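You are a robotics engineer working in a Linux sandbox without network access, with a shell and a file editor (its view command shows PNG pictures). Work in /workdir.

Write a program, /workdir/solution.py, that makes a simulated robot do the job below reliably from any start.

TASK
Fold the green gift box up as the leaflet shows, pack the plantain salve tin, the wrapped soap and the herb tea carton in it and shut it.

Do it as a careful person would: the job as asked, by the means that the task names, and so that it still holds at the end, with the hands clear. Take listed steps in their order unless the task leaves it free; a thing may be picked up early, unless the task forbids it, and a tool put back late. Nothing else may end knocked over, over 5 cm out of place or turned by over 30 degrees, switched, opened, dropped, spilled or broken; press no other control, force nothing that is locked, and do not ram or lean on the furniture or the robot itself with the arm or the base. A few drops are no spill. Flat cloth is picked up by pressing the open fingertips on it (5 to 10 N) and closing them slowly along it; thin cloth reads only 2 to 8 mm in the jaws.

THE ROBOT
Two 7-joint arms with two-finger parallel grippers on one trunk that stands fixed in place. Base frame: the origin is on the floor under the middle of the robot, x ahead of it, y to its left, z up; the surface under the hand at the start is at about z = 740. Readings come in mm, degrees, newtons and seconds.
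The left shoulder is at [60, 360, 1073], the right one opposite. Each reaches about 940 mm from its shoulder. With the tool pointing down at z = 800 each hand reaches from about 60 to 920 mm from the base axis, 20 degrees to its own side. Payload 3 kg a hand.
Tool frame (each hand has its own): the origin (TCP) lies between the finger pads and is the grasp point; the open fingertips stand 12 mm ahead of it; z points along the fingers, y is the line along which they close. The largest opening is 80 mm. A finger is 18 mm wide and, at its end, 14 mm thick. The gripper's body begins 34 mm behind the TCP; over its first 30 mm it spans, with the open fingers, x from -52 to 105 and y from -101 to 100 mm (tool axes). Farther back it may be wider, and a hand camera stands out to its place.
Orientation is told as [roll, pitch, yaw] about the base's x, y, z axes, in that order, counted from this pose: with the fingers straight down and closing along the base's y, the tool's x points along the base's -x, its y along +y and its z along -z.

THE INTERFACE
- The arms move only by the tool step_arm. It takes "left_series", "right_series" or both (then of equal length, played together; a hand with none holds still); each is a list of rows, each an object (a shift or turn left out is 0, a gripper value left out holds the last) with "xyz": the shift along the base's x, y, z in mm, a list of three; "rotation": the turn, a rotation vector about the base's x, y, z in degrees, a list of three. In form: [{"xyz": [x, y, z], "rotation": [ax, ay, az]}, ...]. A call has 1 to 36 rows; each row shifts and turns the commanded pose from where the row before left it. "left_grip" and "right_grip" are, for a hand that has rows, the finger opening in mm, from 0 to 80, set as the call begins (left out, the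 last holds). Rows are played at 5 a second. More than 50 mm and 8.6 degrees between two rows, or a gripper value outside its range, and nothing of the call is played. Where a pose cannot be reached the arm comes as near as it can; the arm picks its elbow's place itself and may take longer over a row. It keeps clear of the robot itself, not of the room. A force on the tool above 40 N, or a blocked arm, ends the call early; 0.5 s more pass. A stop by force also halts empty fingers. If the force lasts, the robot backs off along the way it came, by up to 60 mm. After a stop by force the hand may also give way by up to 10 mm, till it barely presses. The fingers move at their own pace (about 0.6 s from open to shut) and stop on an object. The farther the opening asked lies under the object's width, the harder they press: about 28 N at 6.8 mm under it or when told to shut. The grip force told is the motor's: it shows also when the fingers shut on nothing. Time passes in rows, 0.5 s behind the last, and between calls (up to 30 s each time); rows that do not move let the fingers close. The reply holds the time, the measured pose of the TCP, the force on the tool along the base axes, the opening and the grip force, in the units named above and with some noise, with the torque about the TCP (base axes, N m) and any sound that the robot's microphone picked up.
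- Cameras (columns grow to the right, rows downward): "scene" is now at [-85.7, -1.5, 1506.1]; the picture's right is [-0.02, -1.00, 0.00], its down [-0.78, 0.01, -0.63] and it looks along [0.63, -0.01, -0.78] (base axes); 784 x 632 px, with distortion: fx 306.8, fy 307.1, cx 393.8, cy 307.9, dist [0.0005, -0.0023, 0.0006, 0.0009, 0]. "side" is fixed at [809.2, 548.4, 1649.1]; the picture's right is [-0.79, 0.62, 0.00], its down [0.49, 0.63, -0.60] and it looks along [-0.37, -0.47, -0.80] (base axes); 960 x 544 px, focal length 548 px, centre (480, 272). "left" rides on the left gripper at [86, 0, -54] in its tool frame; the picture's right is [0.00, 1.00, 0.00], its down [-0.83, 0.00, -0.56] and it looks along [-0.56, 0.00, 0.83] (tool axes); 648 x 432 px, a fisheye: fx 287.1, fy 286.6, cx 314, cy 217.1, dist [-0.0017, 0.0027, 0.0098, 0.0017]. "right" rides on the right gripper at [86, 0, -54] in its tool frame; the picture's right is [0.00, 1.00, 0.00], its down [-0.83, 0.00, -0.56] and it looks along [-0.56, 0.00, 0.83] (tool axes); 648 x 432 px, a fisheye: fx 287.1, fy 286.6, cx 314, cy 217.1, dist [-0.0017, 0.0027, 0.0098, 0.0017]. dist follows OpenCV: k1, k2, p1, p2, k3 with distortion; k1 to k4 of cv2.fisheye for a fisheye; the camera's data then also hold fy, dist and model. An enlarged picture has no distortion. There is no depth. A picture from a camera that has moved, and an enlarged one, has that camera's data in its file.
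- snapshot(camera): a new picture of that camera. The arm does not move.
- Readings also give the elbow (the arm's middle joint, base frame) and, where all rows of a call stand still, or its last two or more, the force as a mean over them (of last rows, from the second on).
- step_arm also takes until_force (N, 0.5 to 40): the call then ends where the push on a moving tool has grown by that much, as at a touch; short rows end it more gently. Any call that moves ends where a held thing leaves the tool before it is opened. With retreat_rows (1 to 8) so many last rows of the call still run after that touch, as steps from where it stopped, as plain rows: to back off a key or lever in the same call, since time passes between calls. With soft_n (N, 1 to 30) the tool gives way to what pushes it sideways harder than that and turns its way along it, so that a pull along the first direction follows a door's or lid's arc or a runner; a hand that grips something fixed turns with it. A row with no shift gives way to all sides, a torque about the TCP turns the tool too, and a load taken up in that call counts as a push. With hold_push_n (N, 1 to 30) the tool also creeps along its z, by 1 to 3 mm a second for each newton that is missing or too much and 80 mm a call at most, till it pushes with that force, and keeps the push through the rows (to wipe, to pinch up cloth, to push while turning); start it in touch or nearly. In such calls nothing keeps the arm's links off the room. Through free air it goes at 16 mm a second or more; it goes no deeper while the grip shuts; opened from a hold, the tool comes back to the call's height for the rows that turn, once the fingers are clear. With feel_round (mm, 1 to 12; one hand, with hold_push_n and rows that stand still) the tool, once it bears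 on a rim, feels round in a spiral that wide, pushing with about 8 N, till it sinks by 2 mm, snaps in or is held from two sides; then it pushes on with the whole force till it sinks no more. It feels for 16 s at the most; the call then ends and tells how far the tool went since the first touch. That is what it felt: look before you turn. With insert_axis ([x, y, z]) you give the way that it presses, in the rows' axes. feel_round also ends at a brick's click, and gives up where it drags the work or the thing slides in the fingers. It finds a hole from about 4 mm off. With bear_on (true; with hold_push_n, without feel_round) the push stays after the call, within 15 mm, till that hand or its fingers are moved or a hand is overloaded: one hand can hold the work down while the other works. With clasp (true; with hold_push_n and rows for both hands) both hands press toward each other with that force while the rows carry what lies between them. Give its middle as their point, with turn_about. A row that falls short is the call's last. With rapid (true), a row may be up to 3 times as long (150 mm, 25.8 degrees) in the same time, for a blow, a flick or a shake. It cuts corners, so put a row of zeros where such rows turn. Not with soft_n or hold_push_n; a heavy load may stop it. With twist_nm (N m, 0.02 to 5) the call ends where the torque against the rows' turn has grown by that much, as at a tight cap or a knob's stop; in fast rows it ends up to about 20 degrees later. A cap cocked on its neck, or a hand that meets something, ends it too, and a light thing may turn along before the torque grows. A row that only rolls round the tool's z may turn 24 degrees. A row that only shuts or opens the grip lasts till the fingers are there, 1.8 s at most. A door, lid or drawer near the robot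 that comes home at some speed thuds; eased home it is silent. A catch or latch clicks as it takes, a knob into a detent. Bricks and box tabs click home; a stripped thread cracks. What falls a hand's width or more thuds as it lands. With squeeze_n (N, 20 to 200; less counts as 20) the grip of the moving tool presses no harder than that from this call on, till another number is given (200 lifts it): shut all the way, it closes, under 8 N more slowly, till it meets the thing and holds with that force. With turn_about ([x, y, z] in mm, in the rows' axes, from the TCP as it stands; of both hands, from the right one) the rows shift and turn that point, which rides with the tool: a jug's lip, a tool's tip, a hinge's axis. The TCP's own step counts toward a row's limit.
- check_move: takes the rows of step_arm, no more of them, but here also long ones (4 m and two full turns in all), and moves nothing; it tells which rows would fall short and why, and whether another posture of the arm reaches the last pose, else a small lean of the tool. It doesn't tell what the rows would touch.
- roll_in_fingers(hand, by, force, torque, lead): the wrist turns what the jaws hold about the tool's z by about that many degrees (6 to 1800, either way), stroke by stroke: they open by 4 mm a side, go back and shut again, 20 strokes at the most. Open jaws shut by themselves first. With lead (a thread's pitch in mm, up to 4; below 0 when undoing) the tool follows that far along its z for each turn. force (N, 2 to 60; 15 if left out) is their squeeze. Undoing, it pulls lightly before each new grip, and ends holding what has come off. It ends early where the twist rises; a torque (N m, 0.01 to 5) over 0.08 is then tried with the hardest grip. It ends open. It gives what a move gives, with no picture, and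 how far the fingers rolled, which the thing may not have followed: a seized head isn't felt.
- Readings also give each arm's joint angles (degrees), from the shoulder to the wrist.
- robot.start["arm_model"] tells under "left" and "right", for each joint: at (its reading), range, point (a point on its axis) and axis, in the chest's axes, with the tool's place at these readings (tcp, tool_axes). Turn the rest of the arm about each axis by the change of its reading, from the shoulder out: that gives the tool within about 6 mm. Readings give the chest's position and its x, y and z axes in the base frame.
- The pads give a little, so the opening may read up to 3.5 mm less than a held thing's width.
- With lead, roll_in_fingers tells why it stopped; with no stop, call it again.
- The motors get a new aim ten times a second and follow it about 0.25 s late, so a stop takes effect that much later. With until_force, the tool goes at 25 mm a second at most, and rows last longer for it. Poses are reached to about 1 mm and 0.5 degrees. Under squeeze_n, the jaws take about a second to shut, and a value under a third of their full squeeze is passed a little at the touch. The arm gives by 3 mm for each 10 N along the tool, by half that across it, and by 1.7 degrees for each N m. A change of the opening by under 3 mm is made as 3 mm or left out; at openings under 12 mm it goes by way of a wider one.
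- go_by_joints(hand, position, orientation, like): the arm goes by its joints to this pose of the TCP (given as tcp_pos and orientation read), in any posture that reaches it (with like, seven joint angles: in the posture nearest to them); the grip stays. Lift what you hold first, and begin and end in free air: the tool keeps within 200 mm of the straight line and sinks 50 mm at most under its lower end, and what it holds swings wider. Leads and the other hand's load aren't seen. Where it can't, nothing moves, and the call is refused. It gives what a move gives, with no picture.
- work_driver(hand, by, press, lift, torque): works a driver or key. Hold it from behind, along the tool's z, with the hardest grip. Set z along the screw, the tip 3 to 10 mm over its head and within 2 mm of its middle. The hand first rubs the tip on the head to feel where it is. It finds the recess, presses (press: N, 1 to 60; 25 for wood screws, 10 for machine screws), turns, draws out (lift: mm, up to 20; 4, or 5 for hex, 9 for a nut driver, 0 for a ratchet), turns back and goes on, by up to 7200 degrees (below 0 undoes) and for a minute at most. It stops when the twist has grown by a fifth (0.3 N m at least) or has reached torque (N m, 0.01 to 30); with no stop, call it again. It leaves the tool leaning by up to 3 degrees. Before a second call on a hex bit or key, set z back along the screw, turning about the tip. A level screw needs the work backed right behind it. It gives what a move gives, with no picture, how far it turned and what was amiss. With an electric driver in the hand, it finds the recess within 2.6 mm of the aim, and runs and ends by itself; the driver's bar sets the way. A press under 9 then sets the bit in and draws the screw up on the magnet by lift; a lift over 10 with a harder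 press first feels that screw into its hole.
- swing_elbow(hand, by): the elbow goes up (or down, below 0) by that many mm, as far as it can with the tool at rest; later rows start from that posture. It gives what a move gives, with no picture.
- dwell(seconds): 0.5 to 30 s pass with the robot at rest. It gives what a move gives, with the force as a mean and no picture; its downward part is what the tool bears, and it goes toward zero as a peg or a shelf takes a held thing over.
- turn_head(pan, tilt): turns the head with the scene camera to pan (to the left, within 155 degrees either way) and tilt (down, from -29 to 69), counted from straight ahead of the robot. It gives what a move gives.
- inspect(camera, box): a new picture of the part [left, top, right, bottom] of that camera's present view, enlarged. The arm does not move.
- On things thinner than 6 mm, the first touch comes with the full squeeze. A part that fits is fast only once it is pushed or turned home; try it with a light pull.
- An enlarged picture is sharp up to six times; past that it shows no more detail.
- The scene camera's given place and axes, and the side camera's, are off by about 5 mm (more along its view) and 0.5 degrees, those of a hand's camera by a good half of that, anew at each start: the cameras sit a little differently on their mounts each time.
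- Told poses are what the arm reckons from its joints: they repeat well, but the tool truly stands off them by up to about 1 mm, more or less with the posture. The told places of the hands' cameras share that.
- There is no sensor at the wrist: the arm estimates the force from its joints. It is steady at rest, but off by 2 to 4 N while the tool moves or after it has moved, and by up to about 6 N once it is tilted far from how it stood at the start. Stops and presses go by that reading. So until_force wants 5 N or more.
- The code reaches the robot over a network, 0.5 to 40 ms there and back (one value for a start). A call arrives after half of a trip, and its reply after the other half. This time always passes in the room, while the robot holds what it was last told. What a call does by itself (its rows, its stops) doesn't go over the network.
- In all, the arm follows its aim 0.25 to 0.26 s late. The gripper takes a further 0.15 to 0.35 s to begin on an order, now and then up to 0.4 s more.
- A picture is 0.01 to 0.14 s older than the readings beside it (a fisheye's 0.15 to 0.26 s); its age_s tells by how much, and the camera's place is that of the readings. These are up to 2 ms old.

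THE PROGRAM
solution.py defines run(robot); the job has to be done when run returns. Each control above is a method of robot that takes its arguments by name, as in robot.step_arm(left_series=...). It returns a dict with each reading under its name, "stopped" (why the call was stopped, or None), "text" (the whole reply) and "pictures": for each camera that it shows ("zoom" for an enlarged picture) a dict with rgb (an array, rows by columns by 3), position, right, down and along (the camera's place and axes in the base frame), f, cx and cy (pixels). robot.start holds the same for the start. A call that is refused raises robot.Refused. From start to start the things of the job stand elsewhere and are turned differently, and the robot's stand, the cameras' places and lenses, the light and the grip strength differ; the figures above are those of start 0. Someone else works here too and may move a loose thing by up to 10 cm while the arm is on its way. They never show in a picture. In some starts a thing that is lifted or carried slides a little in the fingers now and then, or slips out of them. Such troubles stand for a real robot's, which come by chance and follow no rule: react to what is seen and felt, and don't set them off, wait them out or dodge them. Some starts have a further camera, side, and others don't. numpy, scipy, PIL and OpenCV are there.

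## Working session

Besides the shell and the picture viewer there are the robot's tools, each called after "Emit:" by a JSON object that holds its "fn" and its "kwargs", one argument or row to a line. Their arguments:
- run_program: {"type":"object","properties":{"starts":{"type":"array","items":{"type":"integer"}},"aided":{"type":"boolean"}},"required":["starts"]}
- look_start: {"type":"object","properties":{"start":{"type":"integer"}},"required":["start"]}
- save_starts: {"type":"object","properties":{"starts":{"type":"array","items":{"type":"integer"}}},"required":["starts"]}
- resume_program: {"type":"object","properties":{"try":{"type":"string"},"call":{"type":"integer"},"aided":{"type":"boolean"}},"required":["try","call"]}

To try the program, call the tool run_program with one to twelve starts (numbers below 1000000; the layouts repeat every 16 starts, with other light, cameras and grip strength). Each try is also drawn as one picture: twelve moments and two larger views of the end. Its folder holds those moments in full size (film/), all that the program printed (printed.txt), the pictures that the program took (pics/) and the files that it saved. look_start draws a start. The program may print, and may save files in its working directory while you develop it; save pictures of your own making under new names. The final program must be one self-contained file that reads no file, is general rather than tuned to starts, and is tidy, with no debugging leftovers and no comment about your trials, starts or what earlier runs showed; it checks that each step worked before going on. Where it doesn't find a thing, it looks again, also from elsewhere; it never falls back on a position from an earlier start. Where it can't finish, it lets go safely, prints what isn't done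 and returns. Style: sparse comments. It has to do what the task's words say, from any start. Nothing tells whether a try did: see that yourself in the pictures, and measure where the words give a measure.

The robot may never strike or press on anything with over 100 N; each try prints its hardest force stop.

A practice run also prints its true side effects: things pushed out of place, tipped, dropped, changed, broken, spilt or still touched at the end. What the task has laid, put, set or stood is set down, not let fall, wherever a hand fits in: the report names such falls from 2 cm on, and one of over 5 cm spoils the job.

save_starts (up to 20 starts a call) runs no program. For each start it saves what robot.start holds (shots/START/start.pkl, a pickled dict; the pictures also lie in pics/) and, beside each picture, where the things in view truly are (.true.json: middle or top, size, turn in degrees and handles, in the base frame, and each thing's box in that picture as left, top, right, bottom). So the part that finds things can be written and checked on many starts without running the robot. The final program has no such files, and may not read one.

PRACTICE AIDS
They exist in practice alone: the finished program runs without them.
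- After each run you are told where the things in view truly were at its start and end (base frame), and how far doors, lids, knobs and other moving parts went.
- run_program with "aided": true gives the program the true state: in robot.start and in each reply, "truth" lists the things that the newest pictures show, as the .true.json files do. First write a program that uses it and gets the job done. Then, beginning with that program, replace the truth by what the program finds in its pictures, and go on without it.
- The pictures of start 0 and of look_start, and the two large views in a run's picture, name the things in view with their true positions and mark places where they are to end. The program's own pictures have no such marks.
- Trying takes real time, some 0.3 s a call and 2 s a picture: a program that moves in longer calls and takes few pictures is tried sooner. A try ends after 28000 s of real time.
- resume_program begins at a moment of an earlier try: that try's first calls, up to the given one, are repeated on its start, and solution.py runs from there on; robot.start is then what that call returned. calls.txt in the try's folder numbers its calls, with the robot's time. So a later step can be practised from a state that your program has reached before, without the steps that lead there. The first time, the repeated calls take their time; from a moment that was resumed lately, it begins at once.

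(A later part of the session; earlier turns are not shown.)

```bash
cd /workdir && cat src/c_sight.py src/d_bench.py
```

```text
GOODS = {'soap': (70, 44, 18), 'carton': (76, 42, 19), 'tin': (53, 53, 18)}
TINTS = {'soap': vec(-0.03, 0.67), 'carton': vec(-0.03, -0.7), 'tin': vec(-0.19, 0.22)}  # log R/G, log B/G, less the wood's
TINTS_IN_BOX = {'soap': vec(-0.12, 0.62), 'carton': vec(-0.13, -0.8), 'tin': vec(-0.27, 0.14), 'card': vec(-0.62, 0.03)}
WOOD = vec(0.34, -0.4)
GREEN = 0.07


class View:
    """An undistorted picture and its camera."""

    def __init__(self, picture, error):
        self.f, self.centre = picture['f'], vec(picture['cx'], picture['cy']) - 0.5
        self.told = vec(picture['position']), np.array([picture[axis] for axis in ('right', 'down', 'along')], float)
        self.correct(error)
        logs = np.log(cv2.GaussianBlur(np.float32(picture['rgb']), (0, 0), 0.7) + 4)
        self.light, self.tint = np.logaddexp(logs[..., 0], 3), logs[..., ::2] - logs[..., 1:2]
        wood = (self.tint[..., 0] > 0.2) & (abs(self.tint[..., 1] + 0.47) < 0.22) & (picture['rgb'][..., 0] < 245)
        if wood.sum() > 500:  # the table top, the lightest wood in sight, tells the colour cast
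            wood &= self.light >= np.percentile(self.light[wood], 60)
            self.tint -= np.median(self.tint[wood], axis=0) - WOOD
        self.green = -self.tint.max(axis=2) - GREEN

    def correct(self, error):
        """error: the camera's shift and turn on its mount."""
        eye, axes = self.told
        self.eye, self.axes = eye + error[:3] @ axes, Rotation.from_rotvec(error[3:], degrees=True).as_matrix() @ axes

    def project(self, points):
        rays = (points - self.eye) @ self.axes.T
        return self.centre + self.f * rays[..., :2] / np.maximum(rays[..., 2:], 1)

    def pixel_size(self, points):
        return (points - self.eye) @ self.axes[2] / self.f


def sample(image, pixels):
    return cv2.remap(image, np.float32(np.clip(pixels, -9, 9999)), None, cv2.INTER_LINEAR, borderValue=(np.nan,) * 4)


def grid(xs, ys, z):
    return np.stack(np.broadcast_arrays(xs[None], ys[:, None], z), axis=-1).astype(float)


def fill(image, polygon, value=1):
    cv2.fillPoly(image, [np.int32(np.round(np.asarray(polygon) * 16))], value, shift=4)
    return image


class Outline:
    """Points along the edges of all panels, and which of them a camera can see."""

    def __init__(self):
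        self.map = np.full((1200, 1200), -1, np.int16)
        rows = []
        for k, (*_, corners) in enumerate(PANELS.values()):
            corners = np.array(corners, float)
            fill(self.map, 2 * corners + 600, k)
            turning = np.sign(cv2.contourArea(np.float32(corners), True))
            for a, b in zip(corners, np.roll(corners, -1, axis=0)):
                n = int(np.linalg.norm(b - a) / 4)
                rows += [(k, *(a + (b - a) * (i + 0.5) / n), *unit(b - a) * turning) for i in range(n)]
        rows = np.array(rows)
        self.panel, self.flat = rows[:, 0].astype(int), rows[:, 1:3]
        self.along = np.c_[rows[:, 3:], np.zeros(len(rows))]
        self.outward = np.cross(self.along, (0, 0, 1))
        self.cut = self.panel_at(self.flat + 1.2 * self.outward[:, :2]) < 0

    def panel_at(self, flat):
        column, row = np.int32(np.clip(2 * flat + 600.5, 0, 1199)).T
        return self.map[row, column].T

    def hits(self, turns, shifts, eye, points):
        """How far in front of each point its line of sight meets each panel; NaN where it misses."""
        start, ends = (eye - shifts)[:, None] @ turns, (points - shifts[:, None]) @ turns
        part = (CARD / 2 - start[..., 2]) / (ends - start + 1e-9)[..., 2]
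        inside = self.panel_at((start + part[..., None] * (ends - start))[..., :2]) == np.arange(len(turns))[:, None]
        return np.where(inside, (1 - part) * np.linalg.norm(points - eye, axis=1), np.nan)

    def seen(self, box, view):
        """Where a green face should end in the picture: panels, points of the flat blank, and the way out in pixels."""
        turns, shifts = box.placed()
        flat = np.c_[self.flat, box.faces(view.eye)[self.panel]]
        points = box.carry(self.panel, flat)
        along, outward = (np.einsum('nij,nj->ni', turns[self.panel], v) for v in (self.along, self.outward))
        sight = unit(points - view.eye)
        aside = unit(np.cross(sight, along))
        breadth = (aside * outward).sum(axis=1)
        aside *= np.sign(breadth)[:, None]
        hidden = (self.hits(turns, shifts, view.eye, points - aside) > 3).any(axis=0)
        beside = self.hits(turns, shifts, view.eye, points + 3.5 * aside)
        cut_shows = self.cut & ((outward * sight).sum(axis=1) < -0.4) & ~(beside > 3).any(axis=0)
        shown = ~hidden & (abs(breadth) > 0.08) & (np.isnan(beside).all(axis=0) | cut_shows)
        pixels = view.project(points)
        normals = unit(view.project(points + along) - pixels) @ ((0, 1), (-1, 0))
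        normals *= np.sign((normals * (view.project(points + aside) - pixels)).sum(axis=1))[:, None]
        shown &= (pixels > 3).all(axis=1) & (pixels < vec(view.green.shape[::-1]) - 4).all(axis=1)
        return self.panel[shown], flat[shown], normals[shown]


OUTLINE = Outline()


class Edges:
    """Pairs the edges that a box should show with the nearest ones in a picture."""

    def __init__(self, box, view, reach):
        panel, flat, normals = OUTLINE.seen(box, view)
        if len(panel) < 20:
            raise Trouble('the box is out of sight')
        points = box.carry(panel, flat)
        size, pixels = view.pixel_size(points), view.project(points)
        steps = np.arange(-reach - 1, reach + 0.1, 0.5)
        green = sample(view.green, pixels[:, None] + (steps / size[:, None])[..., None] * normals[:, None])
        before, after = green[:, 2:-1], green[:, 3:]
        ends = (green[:, :-3] > 0) & (before > 0) & (after <= 0)
        offsets = np.where(ends, steps[2:-1] + 0.5 * before / np.where(ends, before - after, 1), np.inf)
        offset = offsets[np.arange(len(panel)), abs(offsets).argmin(axis=1)]
        found = np.isfinite(offset)
        self.view, self.share, self.score = view, found.mean(), found.sum() - (~found).sum()
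        self.panel, self.flat, self.normals, self.size = panel[found], flat[found], normals[found], size[found]
        self.pixels = pixels[found] + (offset[found] / self.size + 0.5)[:, None] * self.normals

    def gaps(self, box):
        return ((self.view.project(box.carry(self.panel, self.flat)) - self.pixels) * self.normals).sum(axis=1) * self.size


def silhouette(box, view, shrink):
    image = np.zeros((view.green.shape[0] // shrink, view.green.shape[1] // shrink), np.uint8)
    for (*_, corners), turn, shift, z in zip(PANELS.values(), *box.placed(), box.faces(view.eye)):
        fill(image, (view.project(np.array(corners) @ turn.T[:2] + z * turn[:, 2] + shift) + 0.5) / shrink - 0.5)
    return image


def green_mask(view, shrink):
    rows, columns = (n // shrink for n in view.green.shape)
    return np.float32((view.green[:rows * shrink, :columns * shrink] > 0).reshape(rows, shrink, columns, shrink).mean(axis=(1, 3)))


def fit_silhouette(view, guess, loose):
    """Moves the box, then also its loose folds, one value at a time until it covers the green best."""
    worth = 0.4 - green_mask(view, 3)
    start = values = guess.values(loose)

    def cost(v):
        return (worth * silhouette(guess.with_values(v, loose), view, 3)).sum() + abs(v - start)[3:].sum()
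    best = cost(values)
    for step in (8, 8, 4, 4, 2, 2, 1):
        for axis in np.eye(len(values)):
            for change in (step * axis, -step * axis):
                while (trial := cost(values + change)) < best:
                    best, values = trial, values + change
    return guess.with_values(values, loose)


def fit_edges(view, box, loose, reaches=(12, 8, 5, 3)):
    start = box.values(loose)
    for reach in reaches:
        edges = Edges(box, view, reach)
        fit = least_squares(lambda v: np.r_[edges.gaps(box.with_values(v, loose)), 0.1 * (v - start)], box.values(loose),
                            loss='soft_l1', f_scale=reach / 6, max_nfev=12)
        box = box.with_values(fit.x, loose)
    return box


def fit_box(view, guesses, loose):
    """Of the fits from these guesses, the one whose edges show best: a panel before another one shows only by its cut edge."""
    fits = [fit_edges(view, fit_silhouette(view, guess, loose), loose) for guess in guesses]
    return max(fits, key=lambda box: Edges(box, view, 2).score)


def search_box(view, box):
    """Finds a box of this shape anywhere in the picture."""
    worth, found = green_mask(view, 4) - 0.5, []
    rows, columns = worth.shape
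    padded = np.pad(worth, ((rows // 2,) * 2, (columns // 2,) * 2), constant_values=-0.5)
    for yaw in range(0, 360, 6):
        trial = Box(box.x, box.y, yaw, box.folds)
        for _ in range(2):
            _, score, _, corner = cv2.minMaxLoc(cv2.matchTemplate(padded, np.float32(silhouette(trial, view, 4)), cv2.TM_CCORR))
            middle = trial.world(MIDDLE)
            pixel = view.project(middle) + 4 * (vec(corner) - (columns // 2, rows // 2))
            ray = vec((pixel - view.centre) / view.f, 1) @ view.axes
            dx, dy, _ = view.eye + ray * (TABLE_Z - view.eye[2]) / ray[2] - middle
            trial = Box(trial.x + dx, trial.y + dy, yaw, box.folds)
        found.append((score, trial))
    return max(found, key=lambda result: result[0])[1]


def fit_cameras(shots, blank):
    """Finds how each camera sits on its mount from (camera, view) pairs that all show the flat blank."""
    cameras = sorted({camera for camera, _ in shots})
    spread = np.concatenate([vec(5, 5, 8, 0.5, 0.5, 0.5) * (1 if camera == 'scene' else 0.55) for camera in cameras])
    edges = [Edges(fit_box(view, [blank], []), view, 5) for _, view in shots]

    def misfit(v):
        errors = dict(zip(cameras, v[3:].reshape(-1, 6)))
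        for camera, view in shots:
            view.correct(errors[camera])
        gaps = np.concatenate([e.gaps(Box(*v[:3])) for e in edges])
        return np.r_[gaps / (1 + gaps ** 2) ** 0.25, 3 * v[3:] / spread]
    values = np.r_[blank.values([]), 0 * spread]
    for _ in range(2):
        values = least_squares(misfit, values, max_nfev=15).x
        misfit(values)
        edges = [Edges(Box(*values[:3]), view, 2.5) for _, view in shots]
    if min(e.share for e in edges) < 0.6:
        raise Trouble('the cameras disagree about the blank')
    return Box(*values[:3]), dict(zip(cameras, values[3:].reshape(-1, 6)))


def darkening(views, frame, lengths, depths):
    """For lines along the frame's X, how much darker it is in front of them than behind."""
    drops = []
    for view in views:
        pixels = view.project(frame.world(grid(lengths, depths, 0)))
        light = np.where(sample(view.green, pixels) > 0, np.nan, sample(view.light, pixels))
        kernel = np.float32(np.r_[-np.ones(6), 0, np.ones(6)] / 6)[:, None]
        drops.append(np.tanh(cv2.filter2D(light, -1, kernel)))
    drops = np.hstack(drops)
    return np.nansum(drops, axis=1) / (np.isfinite(drops).sum(axis=1) + 20)


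def find_front_edge(views):
    """A frame on the table's front edge, straight ahead of the robot, with Y into the table."""
    depths = np.arange(200, 640, 1.5)
    scores = {yaw: darkening(views, Box(0, 0, yaw), np.arange(-350, 300, 5.0), depths) for yaw in np.arange(-108, -72, 0.5)}
    yaw = max(scores, key=lambda yaw: scores[yaw].max())
    if scores[yaw].max() < 0.15:
        raise Trouble("the table's edge is not to be seen")
    return Box(depths[scores[yaw].argmax()] / -sin(yaw), 0, yaw)


def find_right_end(view, edge):
    depths = np.arange(-750, -200, 3.0)
    scores = darkening([view], Box(edge.x, edge.y, edge.yaw + 90), np.arange(20, 280, 4.0), depths)
    return -depths[scores.argmax()] if scores.max() > 0.12 else 750


def likeness(view, name, boxed):
    tint, own = view.tint - WOOD, TINTS[name]
    if boxed:
        nearest = np.argmin([np.linalg.norm(tint - other, axis=2) for other in TINTS_IN_BOX.values()], axis=0)
        return np.float32(nearest == list(TINTS_IN_BOX).index(name))
    other = (view.green > 0) | {'tin': tint @ (1, 1) > 0.35, 'soap': tint @ (1, 1) < 0.2, 'carton': False}[name]
    return np.float32(np.where(other, 0, np.clip(tint @ own / (own @ own), 0, 1)))


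def find_good(view, name, box, frame, xs, ys):
    """The best match on this grid of the frame, which is the box's for a thing in it: its score (1 at best), place and yaw."""
    (length, width, height), boxed = GOODS[name], frame is box
    like = likeness(view, name, boxed)
    if boxed:
        opening = fill(np.zeros(like.shape, np.uint8), view.project(box.world([(x, y, 58) for x, y in mirrored([(84, -48), (84, 50)])])))
        like[opening == 0] = np.nan
    else:
        like[silhouette(box, view, 1) > 0] = 0
    if name == 'tin':
        shape = np.array([(25 * cos(a), 25 * sin(a), 0) for a in range(0, 360, 12)])
    else:
        shape = np.array([(a * width / 2, b * length / 2, 0) for a in (-1, 1) for b in (-1, 1)])
    lean = 0 if boxed or name == 'tin' else height / 2
    z = CARD * boxed + height - lean

    def match(xs, ys, yaws):
        step, spots = xs[1] - xs[0], grid(xs, ys, z)
        image = np.nan_to_num(sample(like, view.project(frame.world(spots))), nan=0.5)
        sight = spots.mean(axis=(0, 1)) - frame.local(view.eye)
        half, results = int(70 / step), []
        for yaw in yaws[:1] if name == 'tin' else yaws:
            corners = np.vstack([shape @ rot('z', yaw).T + t * lean * sight / sight[2] for t in (-1, 1)])[:, :2]
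            inside = fill(np.zeros((2 * half + 1,) * 2, np.uint8), cv2.convexHull(np.float32(corners))[:, 0] / step + half)
            around = (cv2.distanceTransform(1 - inside, cv2.DIST_L2, 5) < 9 / step) & (inside == 0)
            _, score, _, (i, j) = cv2.minMaxLoc(cv2.filter2D(image, -1, inside / inside.sum() - around / around.sum()))
            results.append((score, xs[i], ys[j], yaw))
        return max(results)
    _, x, y, yaw = match(xs, ys, np.arange(0, 180, 15))
    near = np.arange(-70, 70, 0.7)
    score, x, y, yaw = match(x + near, y + near, np.arange(yaw - 30, yaw + 30, 1.5))
    return score, frame.world((x, y, 0)), frame.yaw + yaw

UPRIGHT = (0, -15, 0, 142, 0, 52, 0)
LEANING_IN = (25, 20, 35, 140, -115, 65, -15)
JUT = 72  # from the table's edge to the middle of the box's floor while it is folded


def touching(point, normal, axes, opening=0.0):
    """Where the fingertips have to be so that they touch a face at this point when they push along the normal."""
    corners = np.array([(x, y * (opening / 2 + 14.5), z) for x, z in ((-9, -3), (-6, 0), (6, 0), (9, -3))
                        for y in (-1, 1)]) @ axes.T
    return point - normal * (corners @ normal).max()


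def sweep(a, b, step=5):
    return np.linspace(a, b, int(abs(b - a) / step) + 2)


class Bench:
    """What is known of the table and the box, and the moves and looks that every step needs."""

    def __init__(self, robot):
        self.robot, self.arms = robot, Arms(robot)
        self.errors = dict.fromkeys(('scene', 'left', 'right'), np.zeros(6))
        self.head = self.box = self.edge = self.right_end = self.middle = None
        self.loose = []  # creases that have been bent and that nothing holds yet

    def at(self, point, axes):
        return self.box.world(point), self.box.axes @ axes

    def here(self, s):
        return self.box.local(self.arms.aim[s][0])

    def offset(self, s, *shift):
        return self.arms.shifted(s, self.box.axes @ vec(*shift))

    def press(self, s, x, y, axes, opening, force=22, via=None):
        rest = touching(vec(x, y, CARD), vec(0, 0, -1), axes, opening)
        self.arms.go({s: [self.at(p, axes) for p in (*(via or [rest + (0, 0, 80)]), rest + (0, 0, 11))]}, grip={s: opening})
        self.arms.go({s: [self.at(rest - (0, 0, 1), axes)]}, 3)
        self.arms.bear(s, force)

    def stand_by(self, s, axes, other=None):
        """Brings a hand to its side of the box, and the other one too if its axes are given."""
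        poses = {s: axes} if other is None else {s: axes, -s: other}
        self.arms.go({t: [self.at((250 * t, -40, 150), poses[t])] for t in poses})

    def rest(self, *sides):
        """Takes the hands out of the head camera's way."""
        homes = {s: (vec(480, -400 * s, 980), DOWN) for s in sides or HAND}
        self.arms.move({s: [self.arms.shifted(s, 0, 0, max(0, 880 - self.arms.aim[s][0][2])), home] for s, home in homes.items()}, 45)
        for s, home in homes.items():
            self.arms.swing(s, home, UPRIGHT)

    def let_go(self):
        """Sets down what is held and draws both hands back, the one that holds the box down last."""
        for s in sorted(HAND, key=lambda s: (self.arms.grips(s), self.arms.force(s)[2])):
            point, axes = self.arms.aim[s]
            if self.arms.grips(s):
                self.arms.move({s: [(vec(point[:2], TABLE_Z + 9), axes)]}, 5, until_force=6)
            if axes[2, 2] < -cos(40):
                self.arms.move({s: [self.arms.aim[s]] * 5}, grip={s: min(80, self.arms.opening(s) + 25)})
            self.arms.move({s: [self.arms.shifted(s, -back * axes[:, 2]) for back in (4, 8, 12, 16, 80)]}, 20)
        self.rest()

    def zoom(self, camera, box):
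        return View(self.robot.inspect(camera=camera, box=[int(v) for v in box])['pictures']['zoom'], self.errors[camera])

    def turn_head(self, pan):
        self.robot.turn_head(pan=pan, tilt=50)
        self.head = View(self.robot.snapshot(camera='scene')['pictures']['scene'], self.errors['scene'])

    def from_head(self, frame, xs, ys, zs=(0,)):
        pixels = self.head.project(frame.world([(x, y, z) for x in xs for y in ys for z in zs]))
        pixels = np.clip(pixels, 0, self.head.green.shape[::-1])
        return self.zoom('scene', (*pixels.min(axis=0), *pixels.max(axis=0)))

    def from_hand(self, s):
        return self.zoom(HAND[s], (110, 10, 520, 310))

    def search(self, box):
        for pan in (0, 30, -30):
            self.turn_head(pan)
            ahead = Box(600 * cos(pan), 600 * sin(pan), pan - 90, box.folds)
            view = self.from_head(ahead, (-480, 480), (-330, 400))
            box = fit_silhouette(view, search_box(view, ahead), [])
            if green_mask(view, 3)[silhouette(box, view, 3) > 0].mean() > 0.6:
                return box
        raise Trouble('the green box is not to be seen')

    def look(self, *guesses):
        """Measures where the box stands and how far the loose creases are folded; guesses are folds that it may have."""
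        for _ in range(2):
            flat = all(self.box.but(folds).folds['back'] < 20 for folds in (*guesses, {}))
            upright = self.box.folds['back'] > 65
            view = self.from_head(self.box, (-240, 240), (-130, 110 if upright else 290), (0, 60 if flat else 215))
            box = fit_box(view, [self.box.but(folds) for folds in (*guesses, {})], self.loose)
            self.seen(view, box, self.loose, guesses)
            if Edges(box, view, 2.5).share > 0.6:
                self.box = box
                return
            self.box = self.search(self.box.but(guesses[0] if guesses else {})).but(self.box.folds)
        raise Trouble('the box is in a shape that cannot be made out')

    def look_at_lid(self):
        """For the head camera a lid that is ajar lies within the outline of the box, so a hand looks from the side."""
        self.look({'lid': 90, 'tuck': 90})
        self.arms.go({-1: [self.at((-220, 0, 95), from_side(-1, 80))] * 3}, grip={-1: 80})
        view = self.from_hand(-1)
        self.rest(-1)
        worth = 0.4 - green_mask(view, 2)
        shapes = [self.box.but({'lid': lid, 'tuck': max(55, lid), ('wing', -1): 90, ('wing', 1): 90}) for lid in range(90, -10, -2)]
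        self.box = min(shapes, key=lambda box: (worth * silhouette(box, view, 2)).sum())
        self.seen(view, self.box, ['lid', 'tuck'], ())

    def survey(self):
        """Finds the blank and the table's edges, and on the blank how the cameras sit."""
        self.rest()
        self.box = self.search(Box(0, 0, 0))
        shots = [('scene', self.from_head(self.box, (-240, 240), (-130, 290)))]
        x, y, _ = self.box.world(MIDDLE)
        above = Box(min(x, 620), np.clip(y, -100, 100), -90)
        for depth, spin in ((-50, 0), (0, 90)):
            self.arms.go({s: [(above.world((135 * s, depth, 210)), above.axes @ stance(spin * s))] * 3 for s in HAND},
                         grip=dict.fromkeys(HAND, 80))
            shots += [(HAND[s], self.from_hand(s)) for s in HAND]
        self.box, self.errors = fit_cameras(shots, self.box)
        self.edge = find_front_edge([view for _, view in shots[-2:]])
        self.right_end = find_right_end(self.from_head(self.edge, (150, 750), (0, 350)), self.edge)
        self.middle = np.clip(self.right_end - 385, -80, 0)
        self.note(f'edge {self.edge.x:.1f} {self.edge.yaw} end {self.right_end} {self.errors}')
```

```bash
cd /workdir && cat src/f_pack.py src/y_dev.py; cat dev.sh e.sh sts.py z.sh full.py; ls runs | tail -30
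```

```text
CARRYING = stance(front=10)  # leaning, so that the wrist clears the upright lid
ENDS = {'soap': -1, 'carton': 1, 'tin': 0}


class Packing(Bench):
    """Finds, moves and packs the goods."""

    def overviews(self):
        yield self.from_head(self.edge, (-560, min(self.right_end, 600)), (-20, 500))
        for s in HAND:
            for depth in (60, 220):
                self.arms.go({s: [(self.edge.world((self.middle + 330 * s, depth, 240)), self.edge.axes @ stance())] * 3}, grip={s: 80})
                view = self.from_hand(s)
                self.rest(s)
                yield view

    def locate(self, name):
        for view in self.overviews():
            score, spot, yaw = find_good(view, name, self.box, self.edge, np.arange(-650, self.right_end, 3.0), np.arange(0, 520, 3.0))
            self.found(view, name, score, spot, yaw)
            if score > 0.45:
                return spot, yaw
        raise Trouble(f'the {name} is not to be seen')

    def close_up(self, s, name, spot):
        near = np.arange(-130, 130, 2.0)
        view = self.from_hand(s)
        score, spot, yaw = find_good(view, name, self.box, Box(*spot[:2], self.edge.yaw), near, near)
        self.found(view, name, score, spot, yaw)
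        if score < 0.45:
            raise Trouble(f'the {name} is not where it was')
        return spot, yaw

    def pick(self, name):
        """Lifts a thing with the hand on its side, and tells which that is."""
        spot, yaw = self.locate(name)
        s, width = 1 if self.edge.local(spot)[0] > self.middle else -1, GOODS[name][1]

        def over(z):
            turn = self.edge.axes @ rot('z', 0 if name == 'tin' else wrap(yaw - self.edge.yaw - 20 * s, 180) + 20 * s)
            return spot + turn @ (0, 0 if name == 'tin' else -4, z), turn @ CARRYING
        self.arms.go({s: [over(200)]}, grip={s: min(80, width + 28)}, squeeze_n=200)
        for _ in range(3):
            self.arms.go({s: [over(70)] * 3})
            before, (spot, yaw) = spot, self.close_up(s, name, spot)
            if np.linalg.norm(spot - before) < 15:
                break
        self.arms.go({s: [over(60), over(28)]})
        self.arms.go({s: [over(9)]}, 5, until_force=10)
        self.arms.set_grip(s, 0, 7, squeeze_n=20)
        self.check_held(s, name)
        self.arms.go({s: [over(33)]}, 12, carrying=True)
        return s

    def check_held(self, s, name):
        self.note('held ' + name, s)
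        if abs(self.arms.opening(s) - GOODS[name][1]) > 7:
            raise Trouble(f'the {name} is not in the fingers')

    def aside(self, spot, margin):
        """Whether a thing at this spot of the table is clear of the blank's way and of the folding hands."""
        x, y = spot[0] - self.middle, spot[1]
        way = np.linspace(self.edge.local(self.box.world(MIDDLE)), vec(self.middle, JUT, 0) + MIDDLE, 10)
        return (np.linalg.norm((way - spot)[:, :2], axis=1).min() > 275 + margin and abs(x) > 310 + margin
                and 115 + margin < y < (185 if x > 0 else 350) - margin)

    def in_the_way(self):
        spots = {name: self.edge.local(self.locate(name)[0]) for name in GOODS}
        return [name for name in GOODS if not self.aside(spots[name], 0)], spots

    def set_aside(self, name, spots):
        side = np.sign(spots[name][0] - self.middle)
        free = [p for p in grid(self.middle + side * np.arange(325, 560, 10), np.arange(130, 340, 10), 0).reshape(-1, 3)
                if p[0] < self.right_end - 40 and self.aside(p, 12)
                and all(np.linalg.norm(p - spots[other]) > 110 for other in GOODS if other != name)]
        if not free:
            raise Trouble(f'there is no room to set the {name} aside')
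        goal, axes = self.edge.world(min(free, key=lambda p: np.linalg.norm(p - spots[name]))), self.edge.axes @ CARRYING
        s = self.pick(name)
        self.arms.go({s: [(goal + (0, 0, 33), axes), (goal + (0, 0, 16), axes)]}, 25, carrying=True)
        self.arms.move({s: [(goal + (0, 0, 9.5), axes)]}, 4, until_force=8)
        self.arms.set_grip(s, GOODS[name][1] + 20, squeeze_n=200)
        self.rest(s)

    def pack(self, name):
        """The two blocks go to the ends of the box and are pushed out to make room for the tin between them."""
        side = ENDS[name]
        x, width, axes = 37 * side, GOODS[name][1], rot('y', -15 * side) @ CARRYING  # tipped, the palm clears the side wall
        s = self.pick(name)
        way = [(250 * s, max(-5, self.here(s)[1]), 33), (250 * s, -5, 33), (190 * s, -5, 36), (135 * s, -5, 82)]
        self.arms.go({s: [self.at(p, CARRYING) for p in way] + [self.at(p, axes) for p in ((x, -5, 82), (x, -3, 35))]}, 30, carrying=True)
        self.arms.move({s: [self.at((x, -3, 19 if side else 24), axes)]}, 5, until_force=10)
        self.arms.set_grip(s, width + 7, squeeze_n=200)
        if side:
            self.arms.go({s: [self.at((x, -3, 33), axes)]}, 10)
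            self.arms.go({s: [self.at((33 * side, -3, 33), axes)] * 3}, grip={s: 54})
            self.arms.go({s: [self.at((33 * side, -3, 22), axes)]}, 6)
            self.arms.set_grip(s, 32)
            self.arms.go({s: [self.at((47 * side, -3, 22), axes), self.at((41 * side, -3, 23), axes)]}, 4)
        self.arms.go({s: [self.at((x, -3, 50), axes), self.at((x, -5, 90), CARRYING), self.at((250 * s, -30, 120), CARRYING)]})

    def in_box(self, name):
        """Where in the box a thing lies and how far its corners reach along X and Y from there, if it is in it."""
        view = self.from_head(self.box, (-170, 170), (-70, 70), (0, 60))
        score, spot, yaw = find_good(view, name, self.box, self.box, np.arange(-110, 110, 2.0), np.arange(-80, 80, 2.0))
        self.found(view, name, score, spot, yaw, True)
        length, width, _ = GOODS[name]
        turn = rot('z', 0 if name == 'tin' else yaw - self.box.yaw)
        return (self.box.local(spot), abs(turn) @ (width / 2, length / 2, 0)) if score > 0.35 else None

    def packed(self, name):
        """Whether a thing lies in the box, clear of the lid's flaps and of the others' places."""
        found = self.in_box(name)
        if not found:
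            return False
        (x, y, _), (across, along, _) = found
        return abs(x) + across < 80 and y - along > -45 and (name == 'tin' or x * ENDS[name] - across > 26)

    def nudge(self, s, spot, goal, axes):
        """Draws a thing along under the shut fingertips."""
        self.arms.go({s: [self.at(p, axes) for p in ((250 * s, -30, 120), spot + (0, 0, 85), spot + (0, 0, 50))]}, grip={s: 0})
        self.arms.move({s: [self.at(spot + (0, 0, 13), axes)]}, 2, until_force=5)
        height = self.box.local(self.arms.pose(s)[0])[2] - 1.5
        self.arms.go({s: [self.at(p + (0, 0, height), axes) for p in (spot, goal)]}, 4)
        self.arms.go({s: [self.at(p, axes) for p in (goal + (0, 0, 85), (250 * s, -30, 120))]})

    def stow(self, name):
        """Takes the next step toward a thing's place, from wherever it has got to."""
        found = self.in_box(name)
        if found:
            spot = found[0]
            return self.nudge(ENDS[name] or 1, spot, spot + np.clip((53 * ENDS[name], 0, 0) - spot, -25, 25), stance(front=7))
        spot = self.box.local(self.locate(name)[0])
        s = 1 if spot[0] > 0 else -1
        if abs(spot[0]) < 225:
            return self.nudge(s, spot, vec(320 * s, max(spot[1], 10), 0), from_side(s, 30))
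        return self.pack(name)

import builtins
def print(*a):
    with open('log.txt','a') as f: builtins.print(*a,file=f)


np.set_printoptions(precision=1, suppress=True, linewidth=200)
NAMES = {'front wall': 'front', 'back wall': 'back', 'lid': 'lid', 'tuck flap': 'tuck'}
for _s, _h in HAND.items():
    NAMES.update({f'{_h} front ear': ('front ear', _s), f'{_h} back ear': ('back ear', _s), f'{_h} lid wing': ('wing', _s),
                  f'{_h} outer wall': ('outer', _s), f'{_h} wall top': ('top', _s), f'{_h} inner wall': ('inner', _s)})


def short(n):
    return n if isinstance(n, str) else {'front ear': 'fe', 'back ear': 'be'}.get(n[0], n[0]) + 'LR'[n[1] > 0]


FULL={'soap':'wrapped soap','tin':'plantain salve tin','carton':'herb tea carton'}
import pickle
class Dev(Job):
    def __init__(self, robot):
        Job.__init__(self, robot)
        self.cams = {}; self.last = {}; self.cam = 'scene'; self.n = 0; self.peeking = False
        import traceback
        class Spy:
            def __getattr__(_, k): return getattr(robot, k)
            def step_arm(_, **k):
                r = robot.step_arm(**k)
                extra = [l[:90] for l in r['text'].split('\n') if l and not l.startswith(('left_', 'right_', 'left joints', 'right joints', 'time_s', 'chest', 'head', 'stops so'))]
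                if extra: print(f"[{r['time_s']:.1f}] !", [f'{f.name}:{f.lineno}' for f in traceback.extract_stack() if f.name not in ('step_arm', 'move', 'go', 'traced', 'play')][-2:], *extra)
                return r
        self.arms.robot = Spy()

    def zoom(self, camera, box):
        r = self.robot.inspect(camera=camera, box=[int(v) for v in box])
        v = View(r['pictures']['zoom'], self.errors[camera]); v.truth = {x['name']: x for x in r.get('truth') or []}; v.n = self.n; v.camera = camera; self.n += 1
        return v

    def found(self, view, name, score, spot, yaw, say=False):
        t = view.truth.get(FULL[name])
        if say or view.camera != 'scene' or score < .55 or t and np.linalg.norm(spot[:2] - t['centre'][:2]) > 5:
            print(f'  #{view.n} {view.camera} {name} {score:.2f} {spot[:2]}', *((spot[:2] - t['centre'][:2], round(wrap(yaw + 90 - t['yaw'], 180)) * (name != 'tin'), t['tilt']) if t else ()))

    def seen(self, view, box, loose, guesses):
        true = {NAMES[n[15:]]: x['now'] for n, x in view.truth.items() if 'now' in x}
        g = view.truth.get('green gift box'); t = self.arms.reply['time_s']
        print(f'[{t:.1f}] #{view.n} Box({box.x:.1f},{box.y:.1f},{box.yaw:.1f}) sh{Edges(box, view, 2.5).share:.2f}', vec(box.x - g['centre'][0], box.y - g['centre'][1], wrap(box.yaw - g['yaw'])) if g else '',
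              *(f'{short(n)}={box.folds[n]:.0f}' + (f'/{true[n]:.0f}' if n in true else '') for n in PANELS if n in loose or abs(true.get(n, box.folds[n]) - box.folds[n]) > 4))
        if g:
            B = Box(*g['centre'][:2], g['yaw'])
            inside = [f"{n}{B.local(x['centre']).round().astype(int)}{wrap(x['yaw'] - 90 - B.yaw, 180) * (n != 'tin'):.0f}/{x['tilt']}" for n in FULL if (x := view.truth.get(FULL[n])) and np.linalg.norm(B.local(x['centre'])) < 150]
            if inside and len(loose) < 2: print('   # in', *inside)
        pickle.dump(dict(prior=(self.box.x, self.box.y, self.box.yaw, self.box.folds), box=(box.x, box.y, box.yaw, box.folds), loose=loose, guesses=guesses, errors=self.errors, truth=view.truth, n=view.n,
                         edge=self.edge and (self.edge.x, self.edge.y, self.edge.yaw), right_end=self.right_end, middle=self.middle, t=t), open(f'look{view.n:03}.pkl', 'wb'))

    def trace(self):
        import traceback
        move = self.arms.move
        def traced(*a, **k):
            r = move(*a, **k)
            f = [f for f in traceback.extract_stack() if f.name not in ('traced', 'move', 'go', 'set_grip', 'bear', 'lift_off')][-1]
            self.peeking = True
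            self.note(f'{f.name}:{f.lineno} ' + ' '.join(f'{HAND[s][0]}{self.box.local(self.arms.pose(s)[0]).round().astype(int)}F{(self.arms.force(s) @ self.box.axes).round().astype(int)}'.replace('  ', ' ').replace('  ', ' ') for s in HAND), None, (0, 0, 50), 240)
            self.peeking = False
            return r
        self.arms.move = traced

    def restore(self):
        d = STATES[min(STATES, key=lambda t: abs(t - self.robot.start['time_s']))]
        self.errors = {k: vec(v) for k, v in d['errors'].items()}; self.box = Box(*d['box']); self.edge = Box(*d['edge']); self.right_end = d['right_end']; self.middle = d['middle']; self.loose = list(d['loose']); self.turn_head(0)

    def peek(self, P, size, cam):
        if cam not in self.cams or cam in ('left', 'right'):
            self.cams[cam] = self.robot.snapshot(camera=cam)['pictures'][cam]
        p = self.cams[cam]
        d = vec(P) - p['position']; z = d @ p['along']
        u, v = p['cx'] + p['f'] * (d @ p['right']) / z, p['cy'] + p['f'] * (d @ p['down']) / z
        H, W = p['rgb'].shape[:2]; h = size * p['f'] / z * .75; w = h * W / H
        r = self.robot.inspect(camera=cam, box=[int(max(0, u - w)), int(max(0, v - h)), int(min(W, u + w)), int(min(H, v + h))])
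        self.n += 1
        return r.get('truth') or []

    def note(self, what, s=None, at=None, size=130, cam=None):
        t = f"[{self.arms.reply['time_s']:.0f}] {what}:"
        if s:
            t += f" {HAND[s][0]} p{self.box.local(self.arms.pose(s)[0])} e{(self.arms.pose(s)[0] - self.arms.aim[s][0]) @ self.box.axes} F{self.arms.force(s) @ self.box.axes} g{self.arms.opening(s)}"
            if what == 'fail': t += f" q{vec(self.arms.reply[HAND[s] + '_joint angles']).round().astype(int)}"
        if at is not None and self.peeking:
            self.truth = self.peek(self.box.world(at), size, cam or self.cam)
            self.angles = {NAMES[x['name'][15:]]: x['now'] for x in self.truth if 'now' in x}
            t += ' ' + ' '.join(f'{short(n)}={a:.0f}' for n, a in self.angles.items() if abs(a - self.last.get(n, 0)) > 1.2); self.last.update({n: a for n, a in self.angles.items() if abs(a - self.last.get(n, 0)) > 1.2})
            for x in self.truth:
                if x['name'] == 'green gift box':
                    t += f" box{self.box.local(x['centre'])} yaw{wrap(x['yaw'] - self.box.yaw):.1f} tilt{x['tilt']}"
                    B = Box(*x['centre'][:2], x['yaw'])
                    t += ''.join(f" {n}{B.local(g['centre']).round().astype(int)}{wrap(g['yaw'] - 90 - B.yaw, 180) * (n != 'tin'):.0f}/{g['tilt']}" for n in FULL for g in self.truth if g['name'] == FULL[n] and np.linalg.norm(B.local(g['centre'])) < 150)
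        print(t)

    def rod(self, what, s, cam=None):
        self.note(what, s, (80 * s, 0, 30), 60, cam or HAND[s])
        if not self.peeking: return
        f = {n: self.angles.get((n, s), np.nan) for n in ('outer', 'top', 'inner')}
        print('      ', *f.values(), 'rod', self.box.but({(n, s): a for n, a in f.items()}).on(('inner', s), 212.8 * s, 0, 1.5)[::2].round(2), 'ff', self.arms.reply[HAND[s] + '_finger_force'])


def tray(*a):
    return Box(*a).but({n: 90 for n in PANELS if n not in ('floor', 'lid', 'tuck') and n[0] != 'wing'})


def run(robot):
    j = Dev(robot)
    try:
        main(j, j.arms)
    except (Trouble, robot.Refused) as e:
        import traceback
        for p in (print, builtins.print): p(e, [f'{f.name}:{f.lineno}' for f in traceback.extract_tb(e.__traceback__)][2:])
        for s in HAND: j.note('fail', s)
#!/bin/bash
cd /workdir; cat src/[a-x]_*.py src/y_dev.py state.py ${1:-exp.py} > solution.py; python3 -m py_compile solution.py
#!/bin/bash
# e.sh RUN t0 t1 [regex] [width]: compact log
P=/workdir/runs/${1%/}; [ -d $P ] || P="$P*"; for d in $P; do echo == $(basename $d); cat $d/log.txt | sed -E "s/  */ /g; s/\[ /[/g; s/array//g; s/stopped in //; s/the force on the tool passed its limit at/LIMIT/; s/ \(the readings are.*//; s/; the commanded pose.*//; s/'attempt:[0-9]*', //; s/ soap\[.*tin\[.*//; s/the force on the tool changed by as much as was asked/touch/" | awk -v a=${2:-0} -v b=${3:-9999} '/^\[[0-9]/{t=substr($1,2)+0} t>=a&&t<=b' | grep -E "${4:-.}" | cut -c1-${5:-190}; done
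"""sts.py RUN_startN:t ... -> resume calls (last call at or before t) and state.py with the last look before each"""
import sys,glob,pickle,numpy as np
np.set_printoptions(legacy='1.25')
out={}
for a in sys.argv[1:]:
    r,t=a.split(':'); t=float(t)
    d=max((d for d in (pickle.load(open(f,'rb')) for f in sorted(glob.glob(f'/workdir/runs/{r}/look*.pkl'))) if d['t']<=t),key=lambda d:d['n'])
    S={k:d[k] for k in('box','edge','right_end','middle','loose')}; S['errors']={k:list(v) for k,v in d['errors'].items()}
    l=[l.split() for l in open(f'/workdir/runs/{r}/calls.txt') if l[0].isdigit() and float(l.split()[1])<=t][-1]
    out[float(l[1])]=S; print(r,l)
open('/workdir/state.py','w').write(f'\nSTATES={out!r}\n')
#!/bin/bash
# z.sh run cols width sed-range
cd /workdir; python3 mont.py v/a.png $2 $3 $(ls runs/$1*/pics/*zoom.png | sed -n "${4:-1,\$p}")

def main(j,A):
    j.peeking=True
    j.fold(); j.fill(); j.shut()
061_start2
061_start3
062_start12
063_start12
064_start3
065_start3
066_start3
067_start0
067_start1
067_start11
067_start2
067_start4
067_start5
068_start11
069_start2
070_start5
071_start5
072_start2
073_start11
074_start2
075_start5
076_start2
077_start10
077_start12
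077_start13
077_start14
077_start6
077_start7
077_start8
077_start9
```

```bash
cd /workdir && for s in 6 8 12 14 7 9 10; do ./e.sh 077_start$s 0 2000 . 220 | awk '/^==/{print} /wing held/{c++} c>=2' ; done
```

```text
== 077_start6
[858] wing held: l p[-60. 65. 113.2] e[-0.6 0.1 0.2] F[-4.2 -1. 0. ] g50.1 wingL=147 wingR=93 lid=1 tuck=51 box[0.5 0.6 3. ] yaw-0.6 tilt1
[870.2] #100 Box(512.6,-0.5,-89.6) sh0.90 [0.6 -0.5 0.4] lid=4 tuck=48 wingL=87/86 innerL=90/86 wingR=87/87 topR=90/95 innerR=90/85
[893.7] ! ['shut_lid:1022'] row 27 (right hand): LIMIT 40 N (the readin
[898.2] ! ['shut_lid:1022'] row 8 (right hand): LIMIT 41 N (the reading
[902.8] ! ['shut_lid:1022'] row 9 (right hand): LIMIT 41 N (the reading
[906.6] ! ['shut_lid:1022'] row 1 (right hand): the held thing left the tool
[912] lid 68: r p[-1.8 -18.4 92.2] e[-1.8 6. 15.4] F[3.2 7. 33.4] g42.8 tuck=128 wingL=88 lid=44 outerL=90 wingR=88 back=91 box[1.4 -9.7 1. ] yaw-4.4 tilt0
[913.7] ! ['shut_lid:1024'] row 5 (right hand): LIMIT 43 N (the reading
[918.3] ! ['shut_lid:1024'] row 10 (right hand): LIMIT 41 N (the readin
[923.1] ! ['shut_lid:1024'] row 11 (right hand): LIMIT 44 N (the readin
[928.8] ! ['shut_lid:1024'] row 12 (right hand): LIMIT 46 N (the readin
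shut_lid: a move was cut short: row 12 (right hand): LIMIT 46 N
[942.0] #102 Box(495.3,-2.1,-96.5) sh0.98 [0.3 -0.1 -0.5] lid=20 tuck=166 wingL=87/86 innerL=90/86 wingR=87/86 innerR=90/86
[952.1] #103 Box(495.3,-2.1,-96.5) sh0.63 [0.3 -0.1 -0.5] lid=22/21 tuck=55/81 innerL=90/86
[972.9] ! ['shut_lid:1022'] row 20 (right hand): LIMIT 42 N (the readin
[978.2] ! ['shut_lid:1022'] row 9 (right hand): LIMIT 43 N (the reading
[982.9] ! ['shut_lid:1022'] row 10 (right hand): LIMIT 45 N (the readin
[987.5] ! ['shut_lid:1022'] row 8 (right hand): LIMIT 40 N (the reading
shut_lid: a move was cut short: row 8 (right hand): LIMIT 40 N
[989.1] ! ['let_go:643'] row 4 (right hand): the held thing left the tool
[1001.5] #104 Box(480.4,0.8,-102.1) sh0.84 [1.4 0.8 -0.1] lid=25 tuck=143 wingL=88/86 innerL=90/85 wingR=222/86 innerR=90/86
[1011.6] #105 Box(480.4,0.8,-102.1) sh0.58 [1.4 0.8 -0.1] lid=36/25 tuck=55/82 innerL=90/85
the lid does not stay shut ['shut:1268']
[1012] fail: l p[-390.3 -84. 240.7] e[-0.1 0.4 0.7] F[0.7 1.2 -0.6] g78.0 q[-6 -15 1 148 1 47 -6]
[1012] fail: r p[392.1 83.7 239.9] e[0.2 -0.2 -0.1] F[-1.5 0.2 3. ] g64.6 q[-5 -15 -1 148 0 47 -6]
== 077_start8
[853] wing held: l p[-59.5 68.1 114.2] e[-0.1 -1. 0.4] F[-2.3 -3.7 -0.2] g50.2 wingL=148 lid=-4 tuck=54 box[0.9 0.1 2. ] yaw-0.5 tilt0
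[867.3] #99 Box(513.6,-1.6,-92.6) sh0.84 [0.6 0.4 0.4] lid=-3 tuck=48 wingL=88/88 innerL=90/86 wingR=92/92 topR=90/95 innerR=90/85
[892.6] ! ['shut_lid:1022'] row 31 (right hand): LIMIT 40 N (the readin
[896.9] ! ['shut_lid:1022'] row 8 (right hand): LIMIT 43 N (the reading
[901.9] ! ['shut_lid:1022'] row 8 (right hand): LIMIT 43 N (the reading
[906.1] ! ['shut_lid:1022'] row 8 (right hand): LIMIT 44 N (the reading
shut_lid: a move was cut short: row 8 (right hand): LIMIT 44 N
[920.1] #100 Box(508.8,-1.5,-95.7) sh0.98 [0.8 1.5 0.3] lid=25 tuck=77 wingL=89/88 innerL=90/86 wingR=92/92 innerR=90/85
[930.2] #101 Box(508.8,-1.5,-95.7) sh0.54 [0.8 1.5 0.3] lid=32/24 tuck=55/72 innerL=90/86
the lid does not stay shut ['shut:1268']
[930] fail: l p[-396.5 -68.3 239.6] e[0.1 0.4 -0.4] F[1.8 3.9 0. ] g77.9 q[-5 -15 0 148 0 47 -6]
[930] fail: r p[399.2 11.5 239.8] e[-0.2 0.3 -0.2] F[0.1 0.2 -1.7] g65.4 q[-5 -15 0 148 0 47 -5]
== 077_start12
[881] wing held: l p[-59.9 64.8 112.9] e[-0.5 0.2 -0. ] F[0.5 -1.9 -1. ] g49.9 wingL=149 wingR=91 lid=2 tuck=53 box[1.1 0.9 3. ] yaw-0.5 tilt1
[892.9] #110 Box(510.5,-1.8,-88.9) sh0.93 [0.5 0.2 0.1] lid=5 tuck=49 wingL=89/88 innerL=90/86 wingR=90/89 topR=90/95 innerR=90/85
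[917.4] ! ['shut_lid:1022'] row 27 (right hand): LIMIT 42 N (the readin
[921.6] ! ['shut_lid:1022'] row 8 (right hand): LIMIT 45 N (the reading
[925.7] ! ['shut_lid:1022'] row 8 (right hand): LIMIT 41 N (the reading
[929.8] ! ['shut_lid:1022'] row 8 (right hand): LIMIT 41 N (the reading
shut_lid: a move was cut short: row 8 (right hand): LIMIT 41 N
[943.8] #111 Box(500.6,-2.7,-90.5) sh0.92 [0.6 0.3 -0.5] lid=25 tuck=163 wingL=88/88 innerL=90/85 wingR=90/89 innerR=90/86
[954.1] #112 Box(500.6,-2.7,-90.5) sh0.58 [0.6 0.3 -0.5] lid=32/25 tuck=55/70 innerL=90/85
the lid does not stay shut ['shut:1268']
[954] fail: l p[-402.4 -23.3 240.1] e[0.1 0.7 0.1] F[0.6 -0.3 -0.8] g77.9 q[-5 -15 0 148 0 47 -5]
[954] fail: r p[397.3 -16.8 240.2] e[-0.2 0.5 0.2] F[1.1 -0.8 0.6] g64.7 q[-4 -15 -1 148 0 47 -6]
== 077_start14
[1018] wing held: l p[-60.3 63.6 112.6] e[-0.8 -0.6 -0.3] F[-1.3 -2. -4.3] g49.9 wingL=146 wingR=92 lid=2 tuck=54 box[0.2 1. 3. ] yaw-0.4 tilt1
[1031.4] #107 Box(441.3,-7.2,-93.1) sh0.92 [0.3 -1.2 -0.1] lid=5 tuck=50 wingL=87/86 innerL=90/86 wingR=88/87 topR=90/95 innerR=90/85
[1055.6] ! ['shut_lid:1022'] row 27 (right hand): LIMIT 44 N (the readin
[1057.9] ! ['bear_again:266', 'bear:293'] row 1 (right hand): the held thing left the tool
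[1059.8] ! ['bear_again:266', 'bear:293'] row 6 (left hand): LIMIT 43 N (the readings
[1061.9] ! ['bear_again:266', 'bear:293'] row 7 (left hand): LIMIT 44 N (the readings
[1063.9] ! ['bear_again:266', 'bear:293'] row 7 (left hand): LIMIT 45 N (the readings
[1066.0] ! ['bear_again:266', 'bear:293'] row 7 (left hand): LIMIT 46 N (the readings
shut_lid: a move was cut short: row 7 (left hand): LIMIT 46 N
[1079.2] #108 Box(436.8,-6.1,-95.6) sh0.98 [0.8 -0.1 0.4] lid=24 tuck=73 wingL=87/86 wingR=88/87 innerR=90/86
[1089.2] #109 Box(436.8,-6.1,-95.6) sh0.59 [0.8 -0.1 0.4] lid=30/23 tuck=55/69 innerL=90/86
the lid does not stay shut ['shut:1268']
[1089] fail: l p[-407.9 4.4 240.3] e[0.5 0.6 0.3] F[0.2 0.3 -0.3] g77.8 q[-7 -15 2 148 1 47 -6]
[1089] fail: r p[387.8 81.6 239.9] e[-0.1 0.5 -0.1] F[0.1 1.2 0.7] g65.6 q[-5 -15 -1 148 0 47 -5]
== 077_start7
[851] wing held: l p[-60.3 64.9 112.8] e[-0.8 0.1 -0.2] F[-1.2 -1.6 -3.4] g49.8 wingL=148 wingR=92 lid=2 tuck=54 box[1. 0.4 3. ] yaw-0.2 tilt1
[862.9] #102 Box(517.4,-10.3,265.6) sh0.92 [1.4 -0.3 -0.4] lid=4 tuck=51 wingL=88/88 innerL=90/85 wingR=89/89 topR=90/95 innerR=90/85
[886] lid 68: r p[-1.4 -25.6 80.7] e[-1.4 -1.2 3.9] F[1.3 -4.1 6.6] g39.8 wingL=88 tuck=111 lid=65 wingR=89 topR=94 box[-0.2 -1.4 1. ] yaw0.4 tilt0
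[889] pressed: r p[-1.2 -36.9 57.8] e[-1.2 1.1 2.6] F[0.5 3.1 3.5] g39.5 lid=91 tuck=88 back=91 box[-0.2 -1.4 1. ] yaw0.4 tilt0
[908.0] #105 Box(517.1,-10.2,265.7) sh0.96 [1.1 -0.2 -0.3] lid=93 tuck=90 wingL=88/88 topL=90/95 innerL=90/85 wingR=89/89 innerR=90/86
[918.3] #106 Box(517.1,-10.2,265.7) sh0.78 [1.1 -0.2 -0.3] lid=90/91 tuck=90/88 topL=90/95 innerL=90/85
== 077_start9
[801] wing held: l p[-59.5 63.7 113.4] e[-0.1 -0.7 0.4] F[-5.4 -2.5 -1.4] g49.9 wingL=150 wingR=91 lid=2 tuck=53 box[0.2 -0.2 2. ] yaw-0.3 tilt0
[813.2] #90 Box(522.4,55.8,271.0) sh0.97 [1.4 -0.2 -0. ] lid=5/6 tuck=51/53 wingL=90/89 innerL=90/86 wingR=84/84 topR=90/95
[837] lid 68: r p[-0.9 -26.5 80.4] e[-0.9 -2.1 3.6] F[0.4 -2.9 5. ] g40.3 wingL=89 tuck=110 lid=64 wingR=88 box[-0.2 -1.4 1. ] yaw0.0 tilt0
[838.2] ! ['shut_lid:1024'] row 4 (right hand): the held thing left the tool
[842] pressed: r p[-0.4 -37.2 57.2] e[-0.4 0.8 2. ] F[0.4 1.4 3.3] g39.8 topL=95 lid=91 tuck=88 back=91 box[-0.2 -1.4 1. ] yaw0.0 tilt0
[862.1] #93 Box(522.2,55.8,271.3) sh0.99 [1.2 -0.2 0.3] lid=93/91 tuck=90/88 wingL=90/89 topL=90/95 innerL=90/85 wingR=84 topR=90/95
[872.5] #94 Box(522.2,55.8,271.3) sh0.85 [1.2 -0.2 0.3] lid=88/91 tuck=88/88 topL=90/95 innerL=90/85
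== 077_start10
[823] wing held: l p[-60.2 63.5 112.6] e[-0.8 -0.8 -0.3] F[-1.5 -3. 1.5] g50.0 wingL=149 lid=2 tuck=46 box[0.8 0.1 2. ] yaw0.3 tilt0
[836.0] #100 Box(446.0,3.4,266.5) sh0.82 [1. 0.4 -0.5] lid=3 tuck=49 wingL=88/88 innerL=90/86 wingR=87/86 topR=90/95 innerR=90/85
[859] lid 68: r p[0.2 -27. 80.3] e[0.2 -2.6 3.5] F[-1.5 -3.6 4.3] g40.4 wingL=88 tuck=107 lid=65 wingR=88 box[0.5 -0.9 1. ] yaw0.5 tilt0
[861.0] ! ['shut_lid:1024'] row 4 (right hand): the held thing left the tool
[865] pressed: r p[-0. -38. 56.9] e[-0. 0. 1.7] F[0.7 0.2 4.1] g39.7 lid=91 tuck=88 back=91 box[0.5 -0.9 1. ] yaw0.5 tilt0
[884.6] #103 Box(445.7,3.6,266.3) sh0.91 [0.7 0.6 -0.7] lid=40 tuck=37 wingL=79/88 topL=90/95 innerL=90/85 wingR=134/88 topR=90/95 innerR=90/85
[895.0] #104 Box(445.7,3.6,266.3) sh0.80 [0.7 0.6 -0.7] lid=90/91 tuck=90/88 topL=90/95 innerL=90/85
```

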